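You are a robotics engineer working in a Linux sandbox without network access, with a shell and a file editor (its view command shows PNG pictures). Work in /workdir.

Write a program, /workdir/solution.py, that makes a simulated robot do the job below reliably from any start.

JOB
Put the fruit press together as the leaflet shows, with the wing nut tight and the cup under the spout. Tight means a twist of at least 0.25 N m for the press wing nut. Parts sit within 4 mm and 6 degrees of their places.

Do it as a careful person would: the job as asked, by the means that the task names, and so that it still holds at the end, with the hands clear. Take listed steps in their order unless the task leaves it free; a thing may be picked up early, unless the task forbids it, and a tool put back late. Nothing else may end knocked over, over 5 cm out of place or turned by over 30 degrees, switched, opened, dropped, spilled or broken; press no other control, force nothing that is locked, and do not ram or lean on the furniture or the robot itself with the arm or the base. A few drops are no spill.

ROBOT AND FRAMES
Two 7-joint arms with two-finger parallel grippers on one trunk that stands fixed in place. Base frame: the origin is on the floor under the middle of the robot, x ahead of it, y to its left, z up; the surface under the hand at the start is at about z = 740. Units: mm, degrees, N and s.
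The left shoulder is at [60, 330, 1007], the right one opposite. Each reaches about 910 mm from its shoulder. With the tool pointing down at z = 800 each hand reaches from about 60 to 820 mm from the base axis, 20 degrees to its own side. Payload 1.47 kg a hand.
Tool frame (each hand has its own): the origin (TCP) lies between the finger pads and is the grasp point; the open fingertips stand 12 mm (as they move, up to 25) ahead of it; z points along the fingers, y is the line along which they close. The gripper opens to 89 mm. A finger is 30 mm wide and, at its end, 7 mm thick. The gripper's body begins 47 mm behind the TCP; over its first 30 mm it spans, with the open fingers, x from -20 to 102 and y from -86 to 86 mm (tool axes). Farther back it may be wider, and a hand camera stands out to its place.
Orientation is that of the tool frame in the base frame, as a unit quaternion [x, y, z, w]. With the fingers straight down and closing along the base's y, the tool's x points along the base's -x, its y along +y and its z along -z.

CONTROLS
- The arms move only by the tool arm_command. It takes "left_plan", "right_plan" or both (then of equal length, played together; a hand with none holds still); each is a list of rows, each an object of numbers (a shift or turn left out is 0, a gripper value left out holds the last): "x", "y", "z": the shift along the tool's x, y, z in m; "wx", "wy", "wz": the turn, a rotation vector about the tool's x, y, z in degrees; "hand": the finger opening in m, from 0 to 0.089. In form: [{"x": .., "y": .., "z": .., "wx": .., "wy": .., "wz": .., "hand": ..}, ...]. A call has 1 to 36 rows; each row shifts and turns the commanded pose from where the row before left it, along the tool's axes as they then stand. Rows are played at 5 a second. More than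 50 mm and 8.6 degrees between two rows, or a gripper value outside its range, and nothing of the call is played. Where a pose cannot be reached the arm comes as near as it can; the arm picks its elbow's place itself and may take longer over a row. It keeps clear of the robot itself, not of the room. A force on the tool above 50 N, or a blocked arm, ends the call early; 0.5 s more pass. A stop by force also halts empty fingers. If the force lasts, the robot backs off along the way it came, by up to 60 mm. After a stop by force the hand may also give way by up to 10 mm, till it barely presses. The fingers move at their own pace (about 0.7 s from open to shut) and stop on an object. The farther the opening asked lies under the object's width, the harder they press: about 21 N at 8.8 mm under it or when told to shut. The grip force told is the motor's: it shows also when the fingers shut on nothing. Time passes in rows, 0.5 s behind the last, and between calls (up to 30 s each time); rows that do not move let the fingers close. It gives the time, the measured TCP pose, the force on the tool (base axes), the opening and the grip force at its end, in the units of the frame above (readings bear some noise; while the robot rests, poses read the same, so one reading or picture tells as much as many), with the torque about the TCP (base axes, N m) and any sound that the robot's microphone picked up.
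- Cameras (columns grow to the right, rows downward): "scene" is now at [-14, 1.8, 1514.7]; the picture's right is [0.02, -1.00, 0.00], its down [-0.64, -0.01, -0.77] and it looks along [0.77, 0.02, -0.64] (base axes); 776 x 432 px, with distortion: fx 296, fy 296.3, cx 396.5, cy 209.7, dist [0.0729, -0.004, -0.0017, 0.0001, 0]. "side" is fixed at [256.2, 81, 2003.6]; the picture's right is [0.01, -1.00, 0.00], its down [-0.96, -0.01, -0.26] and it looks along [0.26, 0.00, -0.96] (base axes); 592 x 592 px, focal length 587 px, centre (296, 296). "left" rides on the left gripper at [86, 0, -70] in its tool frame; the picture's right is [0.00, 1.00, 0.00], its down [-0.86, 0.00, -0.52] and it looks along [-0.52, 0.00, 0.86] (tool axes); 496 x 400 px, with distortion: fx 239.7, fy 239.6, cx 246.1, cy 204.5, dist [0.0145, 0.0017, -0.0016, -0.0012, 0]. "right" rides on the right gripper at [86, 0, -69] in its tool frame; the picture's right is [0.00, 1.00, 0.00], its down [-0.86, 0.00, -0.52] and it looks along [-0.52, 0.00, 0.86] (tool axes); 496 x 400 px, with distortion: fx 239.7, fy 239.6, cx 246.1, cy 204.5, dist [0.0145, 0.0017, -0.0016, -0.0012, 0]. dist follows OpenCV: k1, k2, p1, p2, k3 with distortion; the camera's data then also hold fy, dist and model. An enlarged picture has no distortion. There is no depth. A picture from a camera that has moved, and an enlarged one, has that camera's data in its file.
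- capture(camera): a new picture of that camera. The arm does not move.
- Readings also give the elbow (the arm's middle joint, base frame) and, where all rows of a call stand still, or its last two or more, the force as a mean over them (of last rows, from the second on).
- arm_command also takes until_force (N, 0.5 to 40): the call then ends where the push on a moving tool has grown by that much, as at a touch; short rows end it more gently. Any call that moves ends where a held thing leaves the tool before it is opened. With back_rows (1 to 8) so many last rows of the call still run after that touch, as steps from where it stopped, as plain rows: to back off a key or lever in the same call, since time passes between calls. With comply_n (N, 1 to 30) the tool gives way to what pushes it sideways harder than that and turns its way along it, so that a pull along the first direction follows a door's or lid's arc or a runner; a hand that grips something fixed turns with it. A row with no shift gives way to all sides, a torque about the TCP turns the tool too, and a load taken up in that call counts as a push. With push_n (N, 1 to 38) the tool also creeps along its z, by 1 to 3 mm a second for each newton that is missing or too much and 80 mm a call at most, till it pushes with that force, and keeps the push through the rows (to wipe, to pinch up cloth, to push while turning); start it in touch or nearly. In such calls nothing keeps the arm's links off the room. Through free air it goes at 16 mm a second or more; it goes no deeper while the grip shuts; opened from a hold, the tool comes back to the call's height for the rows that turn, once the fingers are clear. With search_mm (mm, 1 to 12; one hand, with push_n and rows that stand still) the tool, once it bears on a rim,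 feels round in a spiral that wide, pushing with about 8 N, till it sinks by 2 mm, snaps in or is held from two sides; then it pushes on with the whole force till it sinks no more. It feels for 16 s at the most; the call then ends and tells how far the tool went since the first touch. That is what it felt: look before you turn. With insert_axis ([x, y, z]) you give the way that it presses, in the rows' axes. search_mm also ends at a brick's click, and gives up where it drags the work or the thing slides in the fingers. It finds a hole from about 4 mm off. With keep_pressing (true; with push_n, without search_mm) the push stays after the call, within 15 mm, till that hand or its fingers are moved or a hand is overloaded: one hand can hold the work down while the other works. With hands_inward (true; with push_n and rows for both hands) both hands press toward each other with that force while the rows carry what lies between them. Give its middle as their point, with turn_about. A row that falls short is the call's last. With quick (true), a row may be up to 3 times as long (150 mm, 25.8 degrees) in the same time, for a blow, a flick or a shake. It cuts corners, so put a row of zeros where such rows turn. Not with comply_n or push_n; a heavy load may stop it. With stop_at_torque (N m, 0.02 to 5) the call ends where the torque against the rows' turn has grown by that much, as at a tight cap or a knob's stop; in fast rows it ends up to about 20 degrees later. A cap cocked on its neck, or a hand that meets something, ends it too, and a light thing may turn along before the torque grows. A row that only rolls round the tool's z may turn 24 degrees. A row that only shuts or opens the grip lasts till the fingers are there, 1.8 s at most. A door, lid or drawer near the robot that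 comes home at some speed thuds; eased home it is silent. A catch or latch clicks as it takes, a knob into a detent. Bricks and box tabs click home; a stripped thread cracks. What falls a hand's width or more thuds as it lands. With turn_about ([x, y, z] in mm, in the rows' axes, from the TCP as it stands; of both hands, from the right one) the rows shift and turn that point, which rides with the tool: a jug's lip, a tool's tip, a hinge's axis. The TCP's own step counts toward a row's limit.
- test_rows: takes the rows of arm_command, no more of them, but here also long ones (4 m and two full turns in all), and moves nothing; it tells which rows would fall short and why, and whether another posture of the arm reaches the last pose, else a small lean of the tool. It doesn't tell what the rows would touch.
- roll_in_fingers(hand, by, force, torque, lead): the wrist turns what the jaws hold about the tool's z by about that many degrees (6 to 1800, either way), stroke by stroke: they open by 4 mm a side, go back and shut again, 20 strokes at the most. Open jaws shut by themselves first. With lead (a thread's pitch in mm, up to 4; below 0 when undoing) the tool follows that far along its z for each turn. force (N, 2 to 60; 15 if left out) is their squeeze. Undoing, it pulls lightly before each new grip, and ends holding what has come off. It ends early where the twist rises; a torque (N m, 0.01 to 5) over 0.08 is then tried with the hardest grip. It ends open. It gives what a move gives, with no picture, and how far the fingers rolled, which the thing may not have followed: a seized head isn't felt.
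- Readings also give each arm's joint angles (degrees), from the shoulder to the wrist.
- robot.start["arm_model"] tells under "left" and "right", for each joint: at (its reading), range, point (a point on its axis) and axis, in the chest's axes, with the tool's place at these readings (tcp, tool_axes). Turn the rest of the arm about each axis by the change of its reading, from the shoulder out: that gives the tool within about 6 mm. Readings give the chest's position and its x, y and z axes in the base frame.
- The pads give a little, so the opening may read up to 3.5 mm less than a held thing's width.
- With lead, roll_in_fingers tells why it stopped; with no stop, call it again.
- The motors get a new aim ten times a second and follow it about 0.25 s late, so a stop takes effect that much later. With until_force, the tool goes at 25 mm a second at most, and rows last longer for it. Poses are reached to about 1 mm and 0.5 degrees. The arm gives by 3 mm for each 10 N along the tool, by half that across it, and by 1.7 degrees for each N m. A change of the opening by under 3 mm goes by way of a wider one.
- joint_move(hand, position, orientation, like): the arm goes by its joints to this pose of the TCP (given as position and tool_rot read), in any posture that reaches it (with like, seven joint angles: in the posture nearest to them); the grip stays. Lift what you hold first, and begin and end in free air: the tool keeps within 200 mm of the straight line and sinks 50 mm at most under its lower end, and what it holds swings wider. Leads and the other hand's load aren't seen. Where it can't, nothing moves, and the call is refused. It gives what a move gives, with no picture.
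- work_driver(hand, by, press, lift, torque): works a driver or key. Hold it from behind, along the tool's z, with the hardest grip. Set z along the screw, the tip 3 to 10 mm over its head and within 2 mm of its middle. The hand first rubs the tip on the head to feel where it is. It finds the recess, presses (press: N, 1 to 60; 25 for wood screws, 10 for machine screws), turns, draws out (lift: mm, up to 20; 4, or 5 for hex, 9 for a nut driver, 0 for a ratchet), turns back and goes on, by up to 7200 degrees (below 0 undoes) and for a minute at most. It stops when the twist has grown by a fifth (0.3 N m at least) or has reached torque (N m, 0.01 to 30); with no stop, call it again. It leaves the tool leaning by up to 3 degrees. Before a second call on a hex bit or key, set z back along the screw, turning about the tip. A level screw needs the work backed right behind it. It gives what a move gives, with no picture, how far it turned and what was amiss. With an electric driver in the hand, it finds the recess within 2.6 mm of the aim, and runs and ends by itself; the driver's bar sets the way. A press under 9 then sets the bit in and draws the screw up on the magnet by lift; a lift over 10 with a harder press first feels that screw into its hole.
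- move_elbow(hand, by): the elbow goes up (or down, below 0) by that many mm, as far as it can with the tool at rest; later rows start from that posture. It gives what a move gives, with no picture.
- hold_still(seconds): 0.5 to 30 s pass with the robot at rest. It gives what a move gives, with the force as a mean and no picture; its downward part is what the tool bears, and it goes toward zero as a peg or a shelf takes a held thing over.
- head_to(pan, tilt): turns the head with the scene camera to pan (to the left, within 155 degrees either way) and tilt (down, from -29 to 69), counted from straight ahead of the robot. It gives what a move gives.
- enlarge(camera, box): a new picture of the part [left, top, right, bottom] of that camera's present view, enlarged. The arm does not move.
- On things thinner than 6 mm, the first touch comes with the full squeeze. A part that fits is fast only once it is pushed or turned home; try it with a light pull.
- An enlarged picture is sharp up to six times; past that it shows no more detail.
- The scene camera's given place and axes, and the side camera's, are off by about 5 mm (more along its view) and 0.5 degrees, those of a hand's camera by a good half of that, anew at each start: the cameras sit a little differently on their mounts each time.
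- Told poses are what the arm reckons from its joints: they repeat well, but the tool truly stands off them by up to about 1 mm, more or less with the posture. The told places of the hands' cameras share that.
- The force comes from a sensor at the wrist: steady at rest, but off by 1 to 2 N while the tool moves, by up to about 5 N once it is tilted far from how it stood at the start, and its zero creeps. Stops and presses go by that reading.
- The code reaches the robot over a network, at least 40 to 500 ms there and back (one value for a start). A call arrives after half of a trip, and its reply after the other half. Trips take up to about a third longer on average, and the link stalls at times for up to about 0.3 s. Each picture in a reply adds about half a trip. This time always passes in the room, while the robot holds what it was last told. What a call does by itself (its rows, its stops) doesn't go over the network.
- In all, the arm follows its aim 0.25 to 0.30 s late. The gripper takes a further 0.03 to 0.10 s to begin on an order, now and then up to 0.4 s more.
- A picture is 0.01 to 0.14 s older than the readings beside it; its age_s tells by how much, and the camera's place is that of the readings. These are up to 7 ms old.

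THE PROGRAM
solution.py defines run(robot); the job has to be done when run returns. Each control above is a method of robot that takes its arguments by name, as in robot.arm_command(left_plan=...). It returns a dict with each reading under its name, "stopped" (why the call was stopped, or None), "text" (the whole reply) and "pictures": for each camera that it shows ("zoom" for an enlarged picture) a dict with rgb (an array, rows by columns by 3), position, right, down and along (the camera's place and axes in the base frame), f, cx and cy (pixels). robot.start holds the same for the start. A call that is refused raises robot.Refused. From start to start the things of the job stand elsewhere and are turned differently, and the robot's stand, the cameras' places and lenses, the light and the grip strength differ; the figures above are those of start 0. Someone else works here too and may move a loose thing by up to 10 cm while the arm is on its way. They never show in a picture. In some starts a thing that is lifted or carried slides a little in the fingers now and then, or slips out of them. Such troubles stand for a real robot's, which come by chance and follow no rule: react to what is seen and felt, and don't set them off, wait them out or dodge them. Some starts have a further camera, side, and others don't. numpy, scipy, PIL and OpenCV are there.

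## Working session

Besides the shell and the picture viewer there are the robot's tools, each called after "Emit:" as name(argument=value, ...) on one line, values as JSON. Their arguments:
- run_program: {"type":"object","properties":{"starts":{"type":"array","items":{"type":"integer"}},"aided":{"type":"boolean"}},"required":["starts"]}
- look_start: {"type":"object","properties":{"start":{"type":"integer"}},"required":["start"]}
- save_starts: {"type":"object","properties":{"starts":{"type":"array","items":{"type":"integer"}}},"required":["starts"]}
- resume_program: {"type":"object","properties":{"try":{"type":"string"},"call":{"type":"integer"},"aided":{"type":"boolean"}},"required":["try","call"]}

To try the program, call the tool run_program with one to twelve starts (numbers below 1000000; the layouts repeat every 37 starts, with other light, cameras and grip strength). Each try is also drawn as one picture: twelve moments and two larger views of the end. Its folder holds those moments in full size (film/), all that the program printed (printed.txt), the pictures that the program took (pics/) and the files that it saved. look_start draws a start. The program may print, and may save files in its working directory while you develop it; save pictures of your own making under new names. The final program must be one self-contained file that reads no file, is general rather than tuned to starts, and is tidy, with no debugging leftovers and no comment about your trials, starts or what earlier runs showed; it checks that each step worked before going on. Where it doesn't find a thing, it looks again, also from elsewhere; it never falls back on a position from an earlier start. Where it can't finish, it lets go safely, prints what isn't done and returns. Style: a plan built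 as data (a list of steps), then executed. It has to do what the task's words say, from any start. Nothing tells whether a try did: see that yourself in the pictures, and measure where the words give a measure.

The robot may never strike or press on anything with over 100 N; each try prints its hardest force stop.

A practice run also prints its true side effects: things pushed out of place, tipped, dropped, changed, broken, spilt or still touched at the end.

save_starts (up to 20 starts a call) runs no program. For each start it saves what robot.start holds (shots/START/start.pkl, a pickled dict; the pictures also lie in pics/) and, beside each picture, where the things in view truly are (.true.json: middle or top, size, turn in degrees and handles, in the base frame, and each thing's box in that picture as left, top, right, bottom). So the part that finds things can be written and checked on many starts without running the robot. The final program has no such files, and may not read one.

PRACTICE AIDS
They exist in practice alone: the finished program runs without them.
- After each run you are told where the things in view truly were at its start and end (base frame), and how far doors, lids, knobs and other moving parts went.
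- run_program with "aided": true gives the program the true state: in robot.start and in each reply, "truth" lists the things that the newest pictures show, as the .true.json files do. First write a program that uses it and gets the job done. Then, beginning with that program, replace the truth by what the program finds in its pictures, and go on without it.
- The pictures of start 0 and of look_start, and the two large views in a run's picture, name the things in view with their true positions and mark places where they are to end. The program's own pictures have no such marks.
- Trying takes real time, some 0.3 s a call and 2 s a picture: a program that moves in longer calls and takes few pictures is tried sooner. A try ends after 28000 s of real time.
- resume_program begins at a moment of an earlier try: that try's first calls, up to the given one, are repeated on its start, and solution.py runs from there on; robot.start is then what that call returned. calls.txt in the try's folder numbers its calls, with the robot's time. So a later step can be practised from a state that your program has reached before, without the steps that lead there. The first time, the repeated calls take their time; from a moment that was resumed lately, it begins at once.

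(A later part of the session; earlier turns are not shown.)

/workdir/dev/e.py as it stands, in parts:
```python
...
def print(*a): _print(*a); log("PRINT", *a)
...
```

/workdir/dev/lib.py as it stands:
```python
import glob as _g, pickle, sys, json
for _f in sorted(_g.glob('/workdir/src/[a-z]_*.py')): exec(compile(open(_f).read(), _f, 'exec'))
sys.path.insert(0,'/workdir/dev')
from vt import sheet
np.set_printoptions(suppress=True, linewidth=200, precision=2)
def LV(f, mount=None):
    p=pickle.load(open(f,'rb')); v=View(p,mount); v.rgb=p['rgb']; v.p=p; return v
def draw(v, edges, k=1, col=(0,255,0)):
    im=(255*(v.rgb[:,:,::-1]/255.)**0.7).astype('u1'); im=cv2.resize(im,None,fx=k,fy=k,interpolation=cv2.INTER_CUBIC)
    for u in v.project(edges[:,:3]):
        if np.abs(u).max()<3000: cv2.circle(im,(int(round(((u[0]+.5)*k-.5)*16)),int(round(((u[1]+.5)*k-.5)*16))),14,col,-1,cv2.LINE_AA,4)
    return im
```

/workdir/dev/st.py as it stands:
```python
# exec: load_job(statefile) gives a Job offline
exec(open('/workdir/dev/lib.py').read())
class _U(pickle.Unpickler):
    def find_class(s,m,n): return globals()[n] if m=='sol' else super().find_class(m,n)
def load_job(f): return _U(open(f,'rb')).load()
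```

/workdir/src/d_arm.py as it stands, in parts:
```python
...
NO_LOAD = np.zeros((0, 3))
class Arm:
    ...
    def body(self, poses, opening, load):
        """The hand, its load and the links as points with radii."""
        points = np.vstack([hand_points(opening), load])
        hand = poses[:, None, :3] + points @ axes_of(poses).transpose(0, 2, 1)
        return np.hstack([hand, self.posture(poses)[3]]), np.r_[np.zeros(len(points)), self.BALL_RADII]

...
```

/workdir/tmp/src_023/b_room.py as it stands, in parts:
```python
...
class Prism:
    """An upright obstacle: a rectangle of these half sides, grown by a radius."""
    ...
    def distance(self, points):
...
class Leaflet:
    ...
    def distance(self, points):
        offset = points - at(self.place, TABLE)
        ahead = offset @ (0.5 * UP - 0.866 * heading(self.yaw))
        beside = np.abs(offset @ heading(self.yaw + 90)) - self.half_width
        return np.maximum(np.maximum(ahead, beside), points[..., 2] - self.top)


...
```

```bash
cd /workdir && grep -v "^left_\|chest\|head pan\|_force\|_moment\|grip" runs/028_start75/log.txt | cut -c1-600
```

```text
  #1 t1 l n3  p[435.5, 155.8, 1130.2] e[180.   0.   0.] F[0.1, -0.1, 0.1] M[0.02, 0.0, -0.01] w88.8  ["left joints allow a turn about the tool's z of: [20.0, -330.0]"]
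  #2 joint_move {'hand': 'left', 'position': [187.0, 602.0, 1200.0]}
  #3 t7 r n4  p[418.7, -197.5, 1130.0] e[179.9   0.1   0.1] F[0.0, -0.1, -0.2] M[0.01, 0.0, 0.0] w88.8  ["right joints allow a turn about the tool's z of: [330.0, -80.0]"]
  #4 joint_move {'hand': 'right', 'position': [355.0, -382.0, 1200.0]}
  #5 joint_move {'hand': 'right', 'position': [342.0, 106.0, 1130.0]}
[[ 352.  122. 1077.  -42.   -8.    0.]
 [ 362.  138. 1024.  -42.  -16.    1.]
 [ 373.  154.  971.  -42.  -25.    1.]
 [ 383.  170.  918.  -42.  -33.    2.]
 [ 393.  186.  865.  -42.  -41.    2.]
 [ 404.  202.  812.  -42.  -50.    3.]
 [ 385.  173.  841.  -42.  -49.    3.]
 [ 366.  143.  870.  -43.  -49.    3.]
 [ 367.  143.  873.  -33.  -46.    3.]
 [ 369.  143.  876.  -23.  -42.    2.]
 [ 371.  143.  878.  -13.  -38.    2.]
 [ 372.  143.  881.   -4.  -34.    2.]
 [ 374.  143.  884.    6.  -31.    2.]
 [ 376.  143.  886.   16.  -27.    2.]
 [ 377.  143.  889.   26.  -23.    2.]
 [ 379.  143.  891.   35.  -20.    2.]
 [ 381.  143.  894.   45.  -16.    2.]
 [ 382.  143.  897.   55.  -12.    2.]
 [ 384.  143.  899.   65.   -8.    1.]
 [ 386.  143.  902.   75.   -5.    1.]
 [ 387.  143.  904.   84.   -1.    1.]
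 [ 389.  143.  907.   94.    3.    1.]
 [ 391.  143.  910.  104.    7.    1.]
 [ 392.  142.  912.  114.   10.    1.]
 [ 394.  142.  915.  123.   14.    1.]
 [ 396.  142.  918.  133.   18.    1.]
 [ 397.  142.  920.  143.   21.    1.]
 [ 399.  142.  923.  153.   25.    0.]
 [ 401.  142.  925.  163.   29.    0.]
 [ 402.  142.  928.  172.   33.    0.]
 [ 404.  142.  931.  182.   36.    0.]
 [ 406.  142.  933.  192.   40.    0.]]
right hand would fall short: row 8, 9, 10 (row 8: the arm would meet the other arm; short by 45.0 mm and 0.0 degrees; another posture of the arm reaches the last pose)
[403.6 201.9 982.2 -42.1 -49.5   2.6] time_s: 15.9
right_position: [403.3, 202.0, 981.6]
right_tool_rot: [0.852, -0.316, 0.397, 0.131]
right_joint angles: [75.9, 48.9, -4.3, 53.1, -42.4, 97.6, 115.0]
right_elbow: [126.2, -83.0, 1159.9]
right joints allow a turn about the tool's z of: [60.0, -290.0]
[ 365.83  143.49 1040.5   -42.8   -49.4     2.7 ] time_s: 17.3
right_position: [366.0, 143.3, 1040.4]
right_tool_rot: [0.849, -0.322, 0.398, 0.132]
right_joint angles: [78.0, 29.9, -3.5, 74.3, -42.9, 98.0, 118.7]
right_elbow: [102.9, -142.9, 1235.0]
right joints allow a turn about the tool's z of: [60.0, -300.0]
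[ 405.78  141.96 1103.24  191.92   40.07    0.  ] time_s: 25.4
right_position: [400.4, 142.1, 1095.9]
right_tool_rot: [0.145, 0.957, -0.041, 0.25]
right_joint angles: [60.4, 16.2, 6.3, 80.7, -31.3, 81.4, -92.1]
right_elbow: [120.1, -212.1, 1274.1]
right joints allow a turn about the tool's z of: [270.0, -80.0]
```

```bash
cd /workdir && cat > tmp/k3.py <<'E'
exec(open('/workdir/dev/st.py').read())
job=load_job('runs/026_start75/state_331.pkl'); arm=job.bench.arms[1]
P=np.array([[403.6,201.9,812.2,-42.1,-49.5,2.6],[385,173,841,-42.5,-49.4,2.7],[379.5,162.3,854.9,-42.8,-49.7,2.9],[366,143,870,-43,-49,3],[367,143,873,-33,-46,3],[369,143,876,-23,-42,2],[371,143,878,-13,-38,2],[366,143,1040,-43,-49,3]],float)
pts,rad=arm.body(P,30,NO_LOAD); g=Prism(arm.other.shoulder,1300).distance(pts)-rad; print(g.min(1),pts[np.arange(len(P)),g.argmin(1)])
E
python3 tmp/k3.py
```

```text
[109.83 113.95 115.81 110.82 117.45 138.84 167.73 110.82] [[ 205.94  246.93  978.93]
 [ 190.15  217.42 1011.18]
 [ 221.1   290.57 1027.37]
 [ 209.3   270.02 1044.93]
 [ 198.53  235.74 1058.22]
 [ 201.    204.19 1074.3 ]
 [ 208.83  170.88 1088.27]
 [ 209.3   270.02 1214.93]]
```

```bash
cd /workdir && ls src dev tmp | head -120 && wc -l src/*.py
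```

```text
dev:
drop.py
drops.py
dry.py
dryall.sh
drysteps.py
e.py
f.sh
inj.py
kin.py
layouts.py
lg.sh
lib.py
log.py
mk.sh
pics.py
shape.py
st.py
sub.py
vt.py
xcore.py

src:
a_head.py
b_room.py
c_view.py
c_z_shapes.py
c_zz_strays.py
d_arm.py
e_bench.py
f_job.py
g_steps.py

tmp:
a0
a1
c41.py
cal.py
caltest.py
d1.txt
d2.txt
dr.py
dr2.py
dr3.py
dr4.py
dr5.py
dr6.py
dr7.py
e1.py
e2.py
e3.py
found_024.pkl
found_025.pkl
ih.py
k1.py
k2.py
k3.py
layouts.pkl
m0.png
m1.png
mont.py
n.py
n2.py
n3.py
n4.py
o.py
s.png
s1.png
seat.py
src_023
sz.py
t.py
t1.py
t2.py
t3.py
t4.py
t5.py
t9.py
  104 src/a_head.py
   90 src/b_room.py
  266 src/c_view.py
  158 src/c_z_shapes.py
  196 src/c_zz_strays.py
  306 src/d_arm.py
  326 src/e_bench.py
  369 src/f_job.py
  299 src/g_steps.py
 2114 total
```

```bash
cd /workdir && cat src/a_head.py src/b_room.py src/c_view.py
```

```text
"""Puts the fruit press together in the order of its leaflet.

Lengths are in mm and angles in degrees, in the robot's base frame. A pose is an array
[x, y, z, yaw, lean, roll]: yaw is the heading of the tool's x (the camera's side), lean tips the
hand's body toward that side, and roll turns it about its x. With both zero the tool points down.
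"""
import contextlib
import itertools
import math
from collections.abc import Callable, Sequence
from dataclasses import dataclass, field, replace

import cv2
import numpy as np
from scipy.ndimage import gaussian_filter1d
from scipy.optimize import least_squares
from scipy.spatial.transform import Rotation

TABLE = 740.0
BOARD_TOP = 756.0
TRAY_FLOOR = 816.0
POCKET_TOP = 834.0
POCKET_RADIUS = 70.0
SPINDLE_TOP = 975.0
HOOP_FOOT = 919.0
NUT_START = 969.5
NUT_SEAT = 958.0
PITCH = 2.0
CUP_DISTANCE = 145.0
UP = np.array([0.0, 0.0, 1.0])


class Trouble(Exception):
    """An action did not have the result that it should have."""


# ---------------------------------------------------------------------------- geometry

def wrap(angle, period=360.0):
    return (angle + period / 2) % period - period / 2


def heading(angle):
    angle = np.radians(angle)
    return np.stack([np.cos(angle), np.sin(angle), np.zeros_like(angle)], -1)


def bearing(vector):
    return np.degrees(np.arctan2(vector[..., 1], vector[..., 0]))


def length(vector):
    return np.linalg.norm(vector, axis=-1)


def unit(vector):
    return vector / np.maximum(length(vector), 1e-9)[..., None]


def dot(a, b):
    return (a * b).sum(-1)


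def square_to(vector, axis):
    return unit(vector - dot(vector, axis)[..., None] * axis)


def at(place, z):
    return np.array([place[0], place[1], z], float)


def pose_of(position, yaw=0.0, lean=0.0):
    return np.array([*position, yaw, lean, 0.0], float)


def moved(pose, shift):
    return pose + np.r_[shift, 0.0, 0.0, 0.0]


def axes_of(pose):
    """The tool's axes, as columns, for one pose or for many."""
    return Rotation.from_euler("ZYX", pose[..., 3:] + [0, 0, 180], degrees=True).as_matrix()


def tipped(pose, tilt, pivot):
    """The pose turned about the pivot by a rotation vector of the base frame."""
    if not np.any(tilt):
        return pose
    turn = Rotation.from_rotvec(tilt, degrees=True)
    angles = (turn * Rotation.from_matrix(axes_of(pose))).as_euler("ZYX", degrees=True) - [0, 0, 180]
    return np.r_[pivot + turn.apply(pose[:3] - pivot), pose[3:] + wrap(angles - pose[3:])]


def sweep(first, last, step):
    """Evenly spaced values up to the last, the first left out."""
    return np.linspace(first, last, 1 + max(1, math.ceil(abs(last - first) / step)))[1:]


def between(start, end, step, turn):
    """Poses along a straight move, its start left out."""
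    change = end - start
    count = max(1, math.ceil(max(length(change[:3]) / step, np.abs(change[3:]).sum() / turn)))
    return start + np.arange(1, count + 1)[:, None] / count * change


# ---------------------------------------------------------------------------- shapes and room

def loft(*sections, spacing=18.0):
    """Points on a solid with rectangular sections (z, x from, x to, y from, y to)."""
    points = []
    for first, last in itertools.pairwise(np.array(sections, float)):
        layers = math.ceil(abs(last[0] - first[0]) / spacing) + 1
        for z, x0, x1, y0, y1 in np.linspace(first, last, layers):
            xs = np.linspace(x0, x1, math.ceil(abs(x1 - x0) / spacing) + 1)
            ys = np.linspace(y0, y1, math.ceil(abs(y1 - y0) / spacing) + 1)
            points += [(x, y, z) for x in xs for y in ys if x in (x0, x1) or y in (y0, y1)]
    return np.array(points)


HAND_BODY = np.vstack([
    loft((-48, -19, 27, -50, 50), (-100, -30, 33, -50, 50), (-192, -37, 37, -46, 46), spacing=26),
    loft((-83, -56, -32, -16, 16), (-122, -56, -32, -16, 16)),
    loft((-68, 88, 98, -14, 14), (-84, 76, 110, -14, 14), (-100, 84, 102, -14, 14)),
    [(x, 0, -48) for x in (-8, 4, 16)] + [(50, 0, -112), (66, 0, -101)],
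])


def fingertip(opening):
    """How far the fingertips stand ahead of the TCP."""
    return math.sqrt(55 ** 2 - (opening / 2 - 8.6) ** 2) - 29.7


def hand_points(opening):
    gap, tip = opening / 2, fingertip(opening)
    finger = np.vstack([
        loft((tip, -16, 16, gap, gap + 7), (tip - 10, -16, 16, gap, gap + 14),
             (tip - 46, -16, 16, gap, gap + 18)),
        loft((tip - 46, -7, 7, gap + 18, gap + 20), (-36 - gap * 0.76, -7, 7, 50, 53 + gap * 0.74)),
    ])
    return np.vstack([HAND_BODY, finger, finger * [1, -1, 1]])


@dataclass
class Prism:
    """An upright obstacle: a rectangle of these half sides, grown by a radius."""
    place: np.ndarray
    top: float
    radius: float = 0.0
    half: tuple = (0.0, 0.0)
    yaw: float = 0.0

    def distance(self, points):
        x, y = points[..., 0] - self.place[0], points[..., 1] - self.place[1]
        cos, sin, _ = heading(self.yaw)
        along = np.maximum(np.abs(x * cos + y * sin) - self.half[0], 0)
        across = np.maximum(np.abs(y * cos - x * sin) - self.half[1], 0)
        beside, above = np.hypot(along, across) - self.radius, points[..., 2] - self.top
        return np.where(above > 0, np.hypot(np.maximum(beside, 0), above), np.maximum(beside, above))


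@dataclass
class Leaflet:
    """The leaflet, which leans back from its foot line; yaw is the way that it leans."""
    place: np.ndarray
    yaw: float
    half_width: float = 230.0
    top: float = 1005.0

    def distance(self, points):
        offset = points - at(self.place, TABLE)
        ahead = offset @ (0.5 * UP - 0.866 * heading(self.yaw))
        beside = np.abs(offset @ heading(self.yaw + 90)) - self.half_width
        return np.maximum(np.maximum(ahead, beside), points[..., 2] - self.top)


@dataclass
class Room:
    """What the arms have to keep clear of, by name."""
    things: dict = field(default_factory=dict)
    wall: float = -math.inf

    def clearance(self, points, radii, ignore=()):
        """The least gap for each set of balls (points: poses by balls by 3)."""
        gap = points[..., 1] - self.wall
        if "table" not in ignore:
            gap = np.minimum(gap, points[..., 2] - TABLE)
        gap = gap - radii
        low = (points[..., 2] - radii).min(0)
        for name, solids in self.things.items():
            for solid in solids if name not in ignore else ():
                near = low < solid.top + 40
                gap[:, near] = np.minimum(gap[:, near], solid.distance(points[:, near]) - radii[near])
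        return np.minimum(gap.min(-1), 40.0)


# ---------------------------------------------------------------------------- pictures

class View:
    """A picture with the camera that took it."""

    def __init__(self, picture, mount=None):
        self.image = np.log(np.ascontiguousarray(picture["rgb"], np.float32) + 12)
        self.size = np.array(self.image.shape[1::-1])
        tint = (self.image - self.image.mean(-1, keepdims=True)).reshape(-1, 3)
        greyish = tint[length(tint) < 0.2]
        if len(greyish):
            self.image -= np.median(greyish, axis=0)
        self.focal = np.array([picture["f"], picture.get("fy", picture["f"])])
        self.centre = np.array([picture["cx"], picture["cy"]])
        self.distortion = picture.get("dist")
        axes = np.array([picture["right"], picture["down"], picture["along"]], float).T
        self.told = np.array(picture["position"], float), Rotation.from_matrix(axes).as_matrix()
        self.remount(np.zeros(6) if mount is None else mount)

    def remount(self, mount):
        """Corrects the told camera by a shift and a turn along its own axes."""
        eye, axes = self.told
        self.eye = eye + axes @ mount[:3]
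        self.axes = axes @ Rotation.from_rotvec(mount[3:], degrees=True).as_matrix()

    def project(self, points):
        local = (points - self.eye) @ self.axes
        depth = np.maximum(local[..., 2], 1e-3)
        x, y = np.clip(local[..., 0] / depth, -3, 3), np.clip(local[..., 1] / depth, -3, 3)
        if self.distortion is not None:
            k1, k2, p1, p2 = self.distortion[:4]
            r2 = x * x + y * y
            gain = 1 + k1 * r2 + k2 * r2 * r2
            x, y = (x * gain + 2 * p1 * x * y + p2 * (r2 + 2 * x * x),
                    y * gain + p1 * (r2 + 2 * y * y) + 2 * p2 * x * y)
        return np.stack([x, y], -1) * self.focal + self.centre

    def shows(self, points, border=2):
        pixels = self.project(points)
        return ((pixels >= border) & (pixels <= self.size - 1 - border)).all(-1)

    def grain(self, point):
        """The size of a pixel at that point."""
        return float(length(point - self.eye) / self.focal[0])

    def colours(self, points, blur=0.0):
        """Logarithmic, white-balanced colours at a grid of points."""
        pixels = self.project(points).astype(np.float32)
        image = cv2.GaussianBlur(self.image, (0, 0), blur) if blur > 0.5 else self.image
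        return cv2.remap(image, pixels[..., 0], pixels[..., 1], cv2.INTER_LINEAR,
                         borderMode=cv2.BORDER_REPLICATE)

    def box_round(self, points):
        """A box for enlarge that holds these points."""
        pixels = np.clip(self.project(points), 0, self.size)
        half = self.size * np.clip((np.ptp(pixels, axis=0) / self.size).max(), 1 / 6, 1) / 2
        middle = np.clip((pixels.max(0) + pixels.min(0)) / 2, half, self.size - half)
        return [int(round(edge)) for edge in (*(middle - half), *(middle + half))]


# An outline is an array of edge points, one a row: point, tangent, normal and shade. The shade is
# the change of colour to expect along the normal. A placing is an array [x, y, z, yaw, pitch, roll]
# of a part's foot, upright at zero.

ANY = np.zeros(3)
LIGHTER = np.array([0.4, 0.35, 0.25])
REDDER = np.array([0.8, -0.1, -0.7])
DARKER, GREYER = -LIGHTER, -REDDER


def circle(radius, z, shade=ANY, spacing=3.0):
    angles = np.linspace(0, 360, int(np.clip(2 * np.pi * radius / spacing, 24, 90)), endpoint=False)
    out = heading(angles)
    return np.c_[radius * out + z * UP, heading(angles + 90), out, np.tile(shade, (len(out), 1))]


def band(inner, outer, z):
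    return np.vstack([circle(radius, z) for radius in np.linspace(inner, outer, 4)])


def line(start, end, normal, shade=ANY, spacing=4.0):
    start, end = np.array(start, float), np.array(end, float)
    points = np.linspace(start, end, max(2, round(length(end - start) / spacing) + 1))
    return np.c_[points, np.tile([*unit(end - start), *normal, *shade], (len(points), 1))]


def rectangle(half_x, half_y, z, shade=ANY, corner=2.5, spacing=3.0, end_spacing=None):
    x, y = half_x - corner, half_y - corner
    return np.vstack([edge for s in (1, -1) for edge in (
        line((-x, s * half_y, z), (x, s * half_y, z), (0, s, 0), shade, spacing),
        line((s * half_x, -y, z), (s * half_x, y, z), (s, 0, 0), shade, end_spacing or spacing))])


def facing(edges, eye):
    """The edges whose wall is turned toward the eye."""
    return edges[dot(edges[:, 6:9], unit(eye - edges[:, :3])) > 0.06]


def averted(edges, eye):
    return edges[dot(edges[:, 6:9], unit(eye - edges[:, :3])) <= 0.06]


def placing_of(place, z=TABLE, yaw=0.0):
    return np.array([place[0], place[1], z, yaw, 0.0, 0.0])


def turn_of(placing):
    return Rotation.from_euler("ZYX", placing[3:], degrees=True).as_matrix()


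def upright(placing):
    """The placing set upright, and the rotation vector that tilts it back."""
    turn = turn_of(placing)
    tilt = unit(np.cross(UP, turn[:, 2])) * math.degrees(math.acos(np.clip(turn[2, 2], -1, 1)))
    yaw = bearing(Rotation.from_rotvec(-tilt, degrees=True).apply(turn[:, 0]))
    return placing_of(placing, placing[2], placing[3] + wrap(yaw - placing[3])), tilt


def placed(edges, placing):
    turn = turn_of(placing).T
    return np.c_[edges[:, :3] @ turn + placing[:3], edges[:, 3:6] @ turn, edges[:, 6:9] @ turn, edges[:, 9:]]


def seen_from(outline, placing, view):
    """The part's edges, in its own frame, that this view should show."""
    edges = outline((view.eye - placing[:3]) @ turn_of(placing))
    return edges[view.shows(placed(edges, placing)[:, :3], border=5)]


def trace(view, edges, span):
    """For each edge point, the ray (camera axes) to the clearest edge near it, and its contrast."""
    points, tangents, normals, shades = edges[:, :3], edges[:, 3:6], edges[:, 6:9], edges[:, None, 9:]
    width = max(view.grain(points.mean(0)), span / 10)
    across = np.arange(-math.ceil(2 * span / width) - 5, math.ceil(2 * span / width) + 6) * width / 2
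    colours = np.mean([view.colours((points + along * tangents)[:, None] + across[:, None] * normals[:, None])
                       for along in np.linspace(-1.2, 1.2, 5)], axis=0)
    slope = gaussian_filter1d(colours, 1.8, axis=1, order=1)[:, 4:-4] * 4.5
    across = across[4:-4]
    contrast = np.where(shades.any(-1), dot(shades, slope), length(slope) / math.sqrt(3))
    before, middle, after = contrast[:, :-2], contrast[:, 1:-1], contrast[:, 2:]
    peaks = np.where((middle >= before) & (middle > after), np.maximum(middle, 0), 0)
    best = np.arange(len(edges)), np.argmax(np.sqrt(peaks) * np.exp(-(across[1:-1] / span) ** 2), axis=1)
    bend = np.minimum(before[best] + after[best] - 2 * middle[best], -1e-6)
    offset = across[1:-1][best[1]] + np.clip((before[best] - after[best]) / (2 * bend), -1, 1) * width / 2
    return unit(points + offset[:, None] * normals - view.eye) @ view.axes, peaks[best]


def fit(views, outline, guess, freedom, spans=(3.0, 1.5, 0.8), mount=None):
    """Fits an outline to the pictures.

    freedom tells how far the placing may be off, along its own heading and in its angles. With
    mount, the views' camera mount is fitted too. Gives the placing, the share of the edges that
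    were found in place, and the mount.
    """
    scale = np.r_[freedom, np.zeros(6) if mount is None else (2.5, 2.5, 3.5, 0.35, 0.35, 0.35)]
    free = scale > 0
    flat = turn_of(guess * [1, 1, 1, 1, 0, 0])

    def unpack(values):
        change = np.zeros(12)
        change[free] = values * scale[free]
        for view in views if mount is not None else ():
            view.remount(mount + change[6:])
        return guess + np.r_[flat @ change[:3], change[3:6]], change[6:]

    def misses(values, matches):
        placing, gaps = unpack(values)[0], []
        for view, edges, rays in matches:
            edges = placed(edges, placing)
            gaps.append(dot(edges[:, :3] - view.eye, unit(np.cross(rays @ view.axes.T, edges[:, 3:6]))))
        return np.concatenate(gaps)

    def errors(values, matches, span):
        gaps = misses(values, matches) / (0.3 * span)
        return np.r_[np.sign(gaps) * np.sqrt(np.log1p(gaps ** 2)), values]

    values = np.zeros(free.sum())
    for span in spans:
        placing, matches, expected = unpack(values)[0], [], 0
        for view in views:
            edges = seen_from(outline, placing, view)
            expected += len(edges)
            if len(edges):
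                rays, contrast = trace(view, placed(edges, placing), span)
                matches.append((view, edges[contrast > 0.04], rays[contrast > 0.04]))
        if sum(len(edges) for _, edges, _ in matches) < 12:
            return guess, 0.0, mount
        values = least_squares(errors, values, args=(matches, span), max_nfev=25).x
    share = (np.abs(misses(values, matches)) < 0.5).sum() / expected
    placing, change = unpack(values)
    return placing, share, None if mount is None else mount + change


def best_fit(view, outline, guess, freedom, spans, shifts):
    """The placing and share of the best of the fits that start on a grid round the guess."""
    starts = [guess + np.r_[turn_of(guess) @ [x, y, 0], 0, 0, 0] for x in shifts for y in shifts]
    return max((fit([view], outline, start, freedom, spans)[:2] for start in starts), key=lambda found: found[1])


def ramp(value, zero, one):
    return np.clip((value - zero) / (one - zero), 0, 1)


def layers_of(colours, surround, blur=0.7, faint=0.003):
    """From 0 to 1, how far each pixel has a colour or stands out from its surround; and its edges,
    as a vector at twice the angle of their normal."""
    warmth, redness = colours[..., 0] - colours[..., 2], colours[..., 0] - colours[..., 1]
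    hue, light = redness / np.maximum(warmth, 0.1), colours.mean(-1)
    relief = light - cv2.blur(light, (round(surround),) * 2)
    red = ramp(redness, 0.4, 0.7) * ramp(hue, 0.65, 0.85)
    wood = ramp(warmth, 0.25, 0.5) * (1 - red)
    dx, dy = np.gradient(cv2.GaussianBlur(colours, (0, 0), blur), axis=(0, 1))
    power = dot(dx, dx) + dot(dy, dy) + faint
    return {"red": red, "wood": wood, "pale": wood * ramp(hue, 0.5, 0.4), "brown": wood * ramp(hue, 0.4, 0.5),
            "grey": ramp(np.ptp(colours, axis=-1), 0.45, 0.25),
            "dark": ramp(relief, -0.25, -0.65), "bright": ramp(relief, 0.03, 0.22),
            "square": (dot(dx, dx) - dot(dy, dy)) / power, "skew": 2 * dot(dx, dy) / power}


class Plan:
    """A view redrawn from above at one height, as layers that marks can be slid over."""

    def __init__(self, view, centre, z, half, step):
        xs, ys = (np.arange(-reach, reach + step, step) for reach in np.broadcast_to(half, 2))
        self.points = np.stack(np.broadcast_arrays(centre[0] + xs[:, None], centre[1] + ys, z), -1)
        self.step = step
        self.seen = view.shows(self.points)
        self.layers = layers_of(view.colours(self.points, 0.5 * step / view.grain(at(centre, z))), 110 / step)

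    def total(self, layer, marks, weights=1.0):
        """At each place, the sum of a layer over these marks, set off from that place."""
        if layer == "edge":
            double = 2 * np.radians(bearing(marks[:, 6:9]))
            return self.total("square", marks, np.cos(double)) + self.total("skew", marks, np.sin(double))
        values = 1 - self.layers[layer[4:]] if layer.startswith("not ") else self.layers[layer]
        cells = np.round(marks[:, :2] / self.step).astype(int)
        reach = np.abs(cells).max(0)
        kernel = np.zeros(2 * reach + 1, np.float32)
        np.add.at(kernel, tuple((cells + reach).T), weights)
        return cv2.filter2D((values * self.seen).astype(np.float32), -1, kernel, borderType=cv2.BORDER_CONSTANT)


def sightings(view, shape, centre, half, z=TABLE, strictness=1.0):
    """The placings near the centre at which the view shows the shape's marks, with their scores."""
    size = max(length(marks[:, :2]).max() for _, marks in shape.marks)
    step = max(2.0, size / 55)
    levels = {level for _, marks in shape.marks for level in marks[:, 2].round()}
    plans = {level: Plan(view, centre, z + level, np.add(half, size), step) for level in levels}
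    scores = []
    for yaw in shape.yaws:
        score = 1.0
        for layer, marks in shape.marks:
            turned, heights = placed(marks, placing_of((0, 0), 0, yaw)), marks[:, 2].round()
            total = sum(plans[level].total(layer, turned[heights == level]) for level in set(heights))
            score = score * np.maximum(total / len(marks), 0)
        scores.append(score)
    points, best = next(iter(plans.values())).points[..., :2], np.max(scores, axis=0)
    best *= (np.abs(points - centre[:2]) <= half).all(-1)
    found = []
    while best.max() > strictness * shape.least_score:
        cell = np.unravel_index(best.argmax(), best.shape)
        yaw = shape.yaws[np.argmax([score[cell] for score in scores])]
        found.append((best[cell], placing_of(points[cell], z, yaw)))
        best *= length(points - points[cell]) > 1.5 * shape.radius
    return found
```

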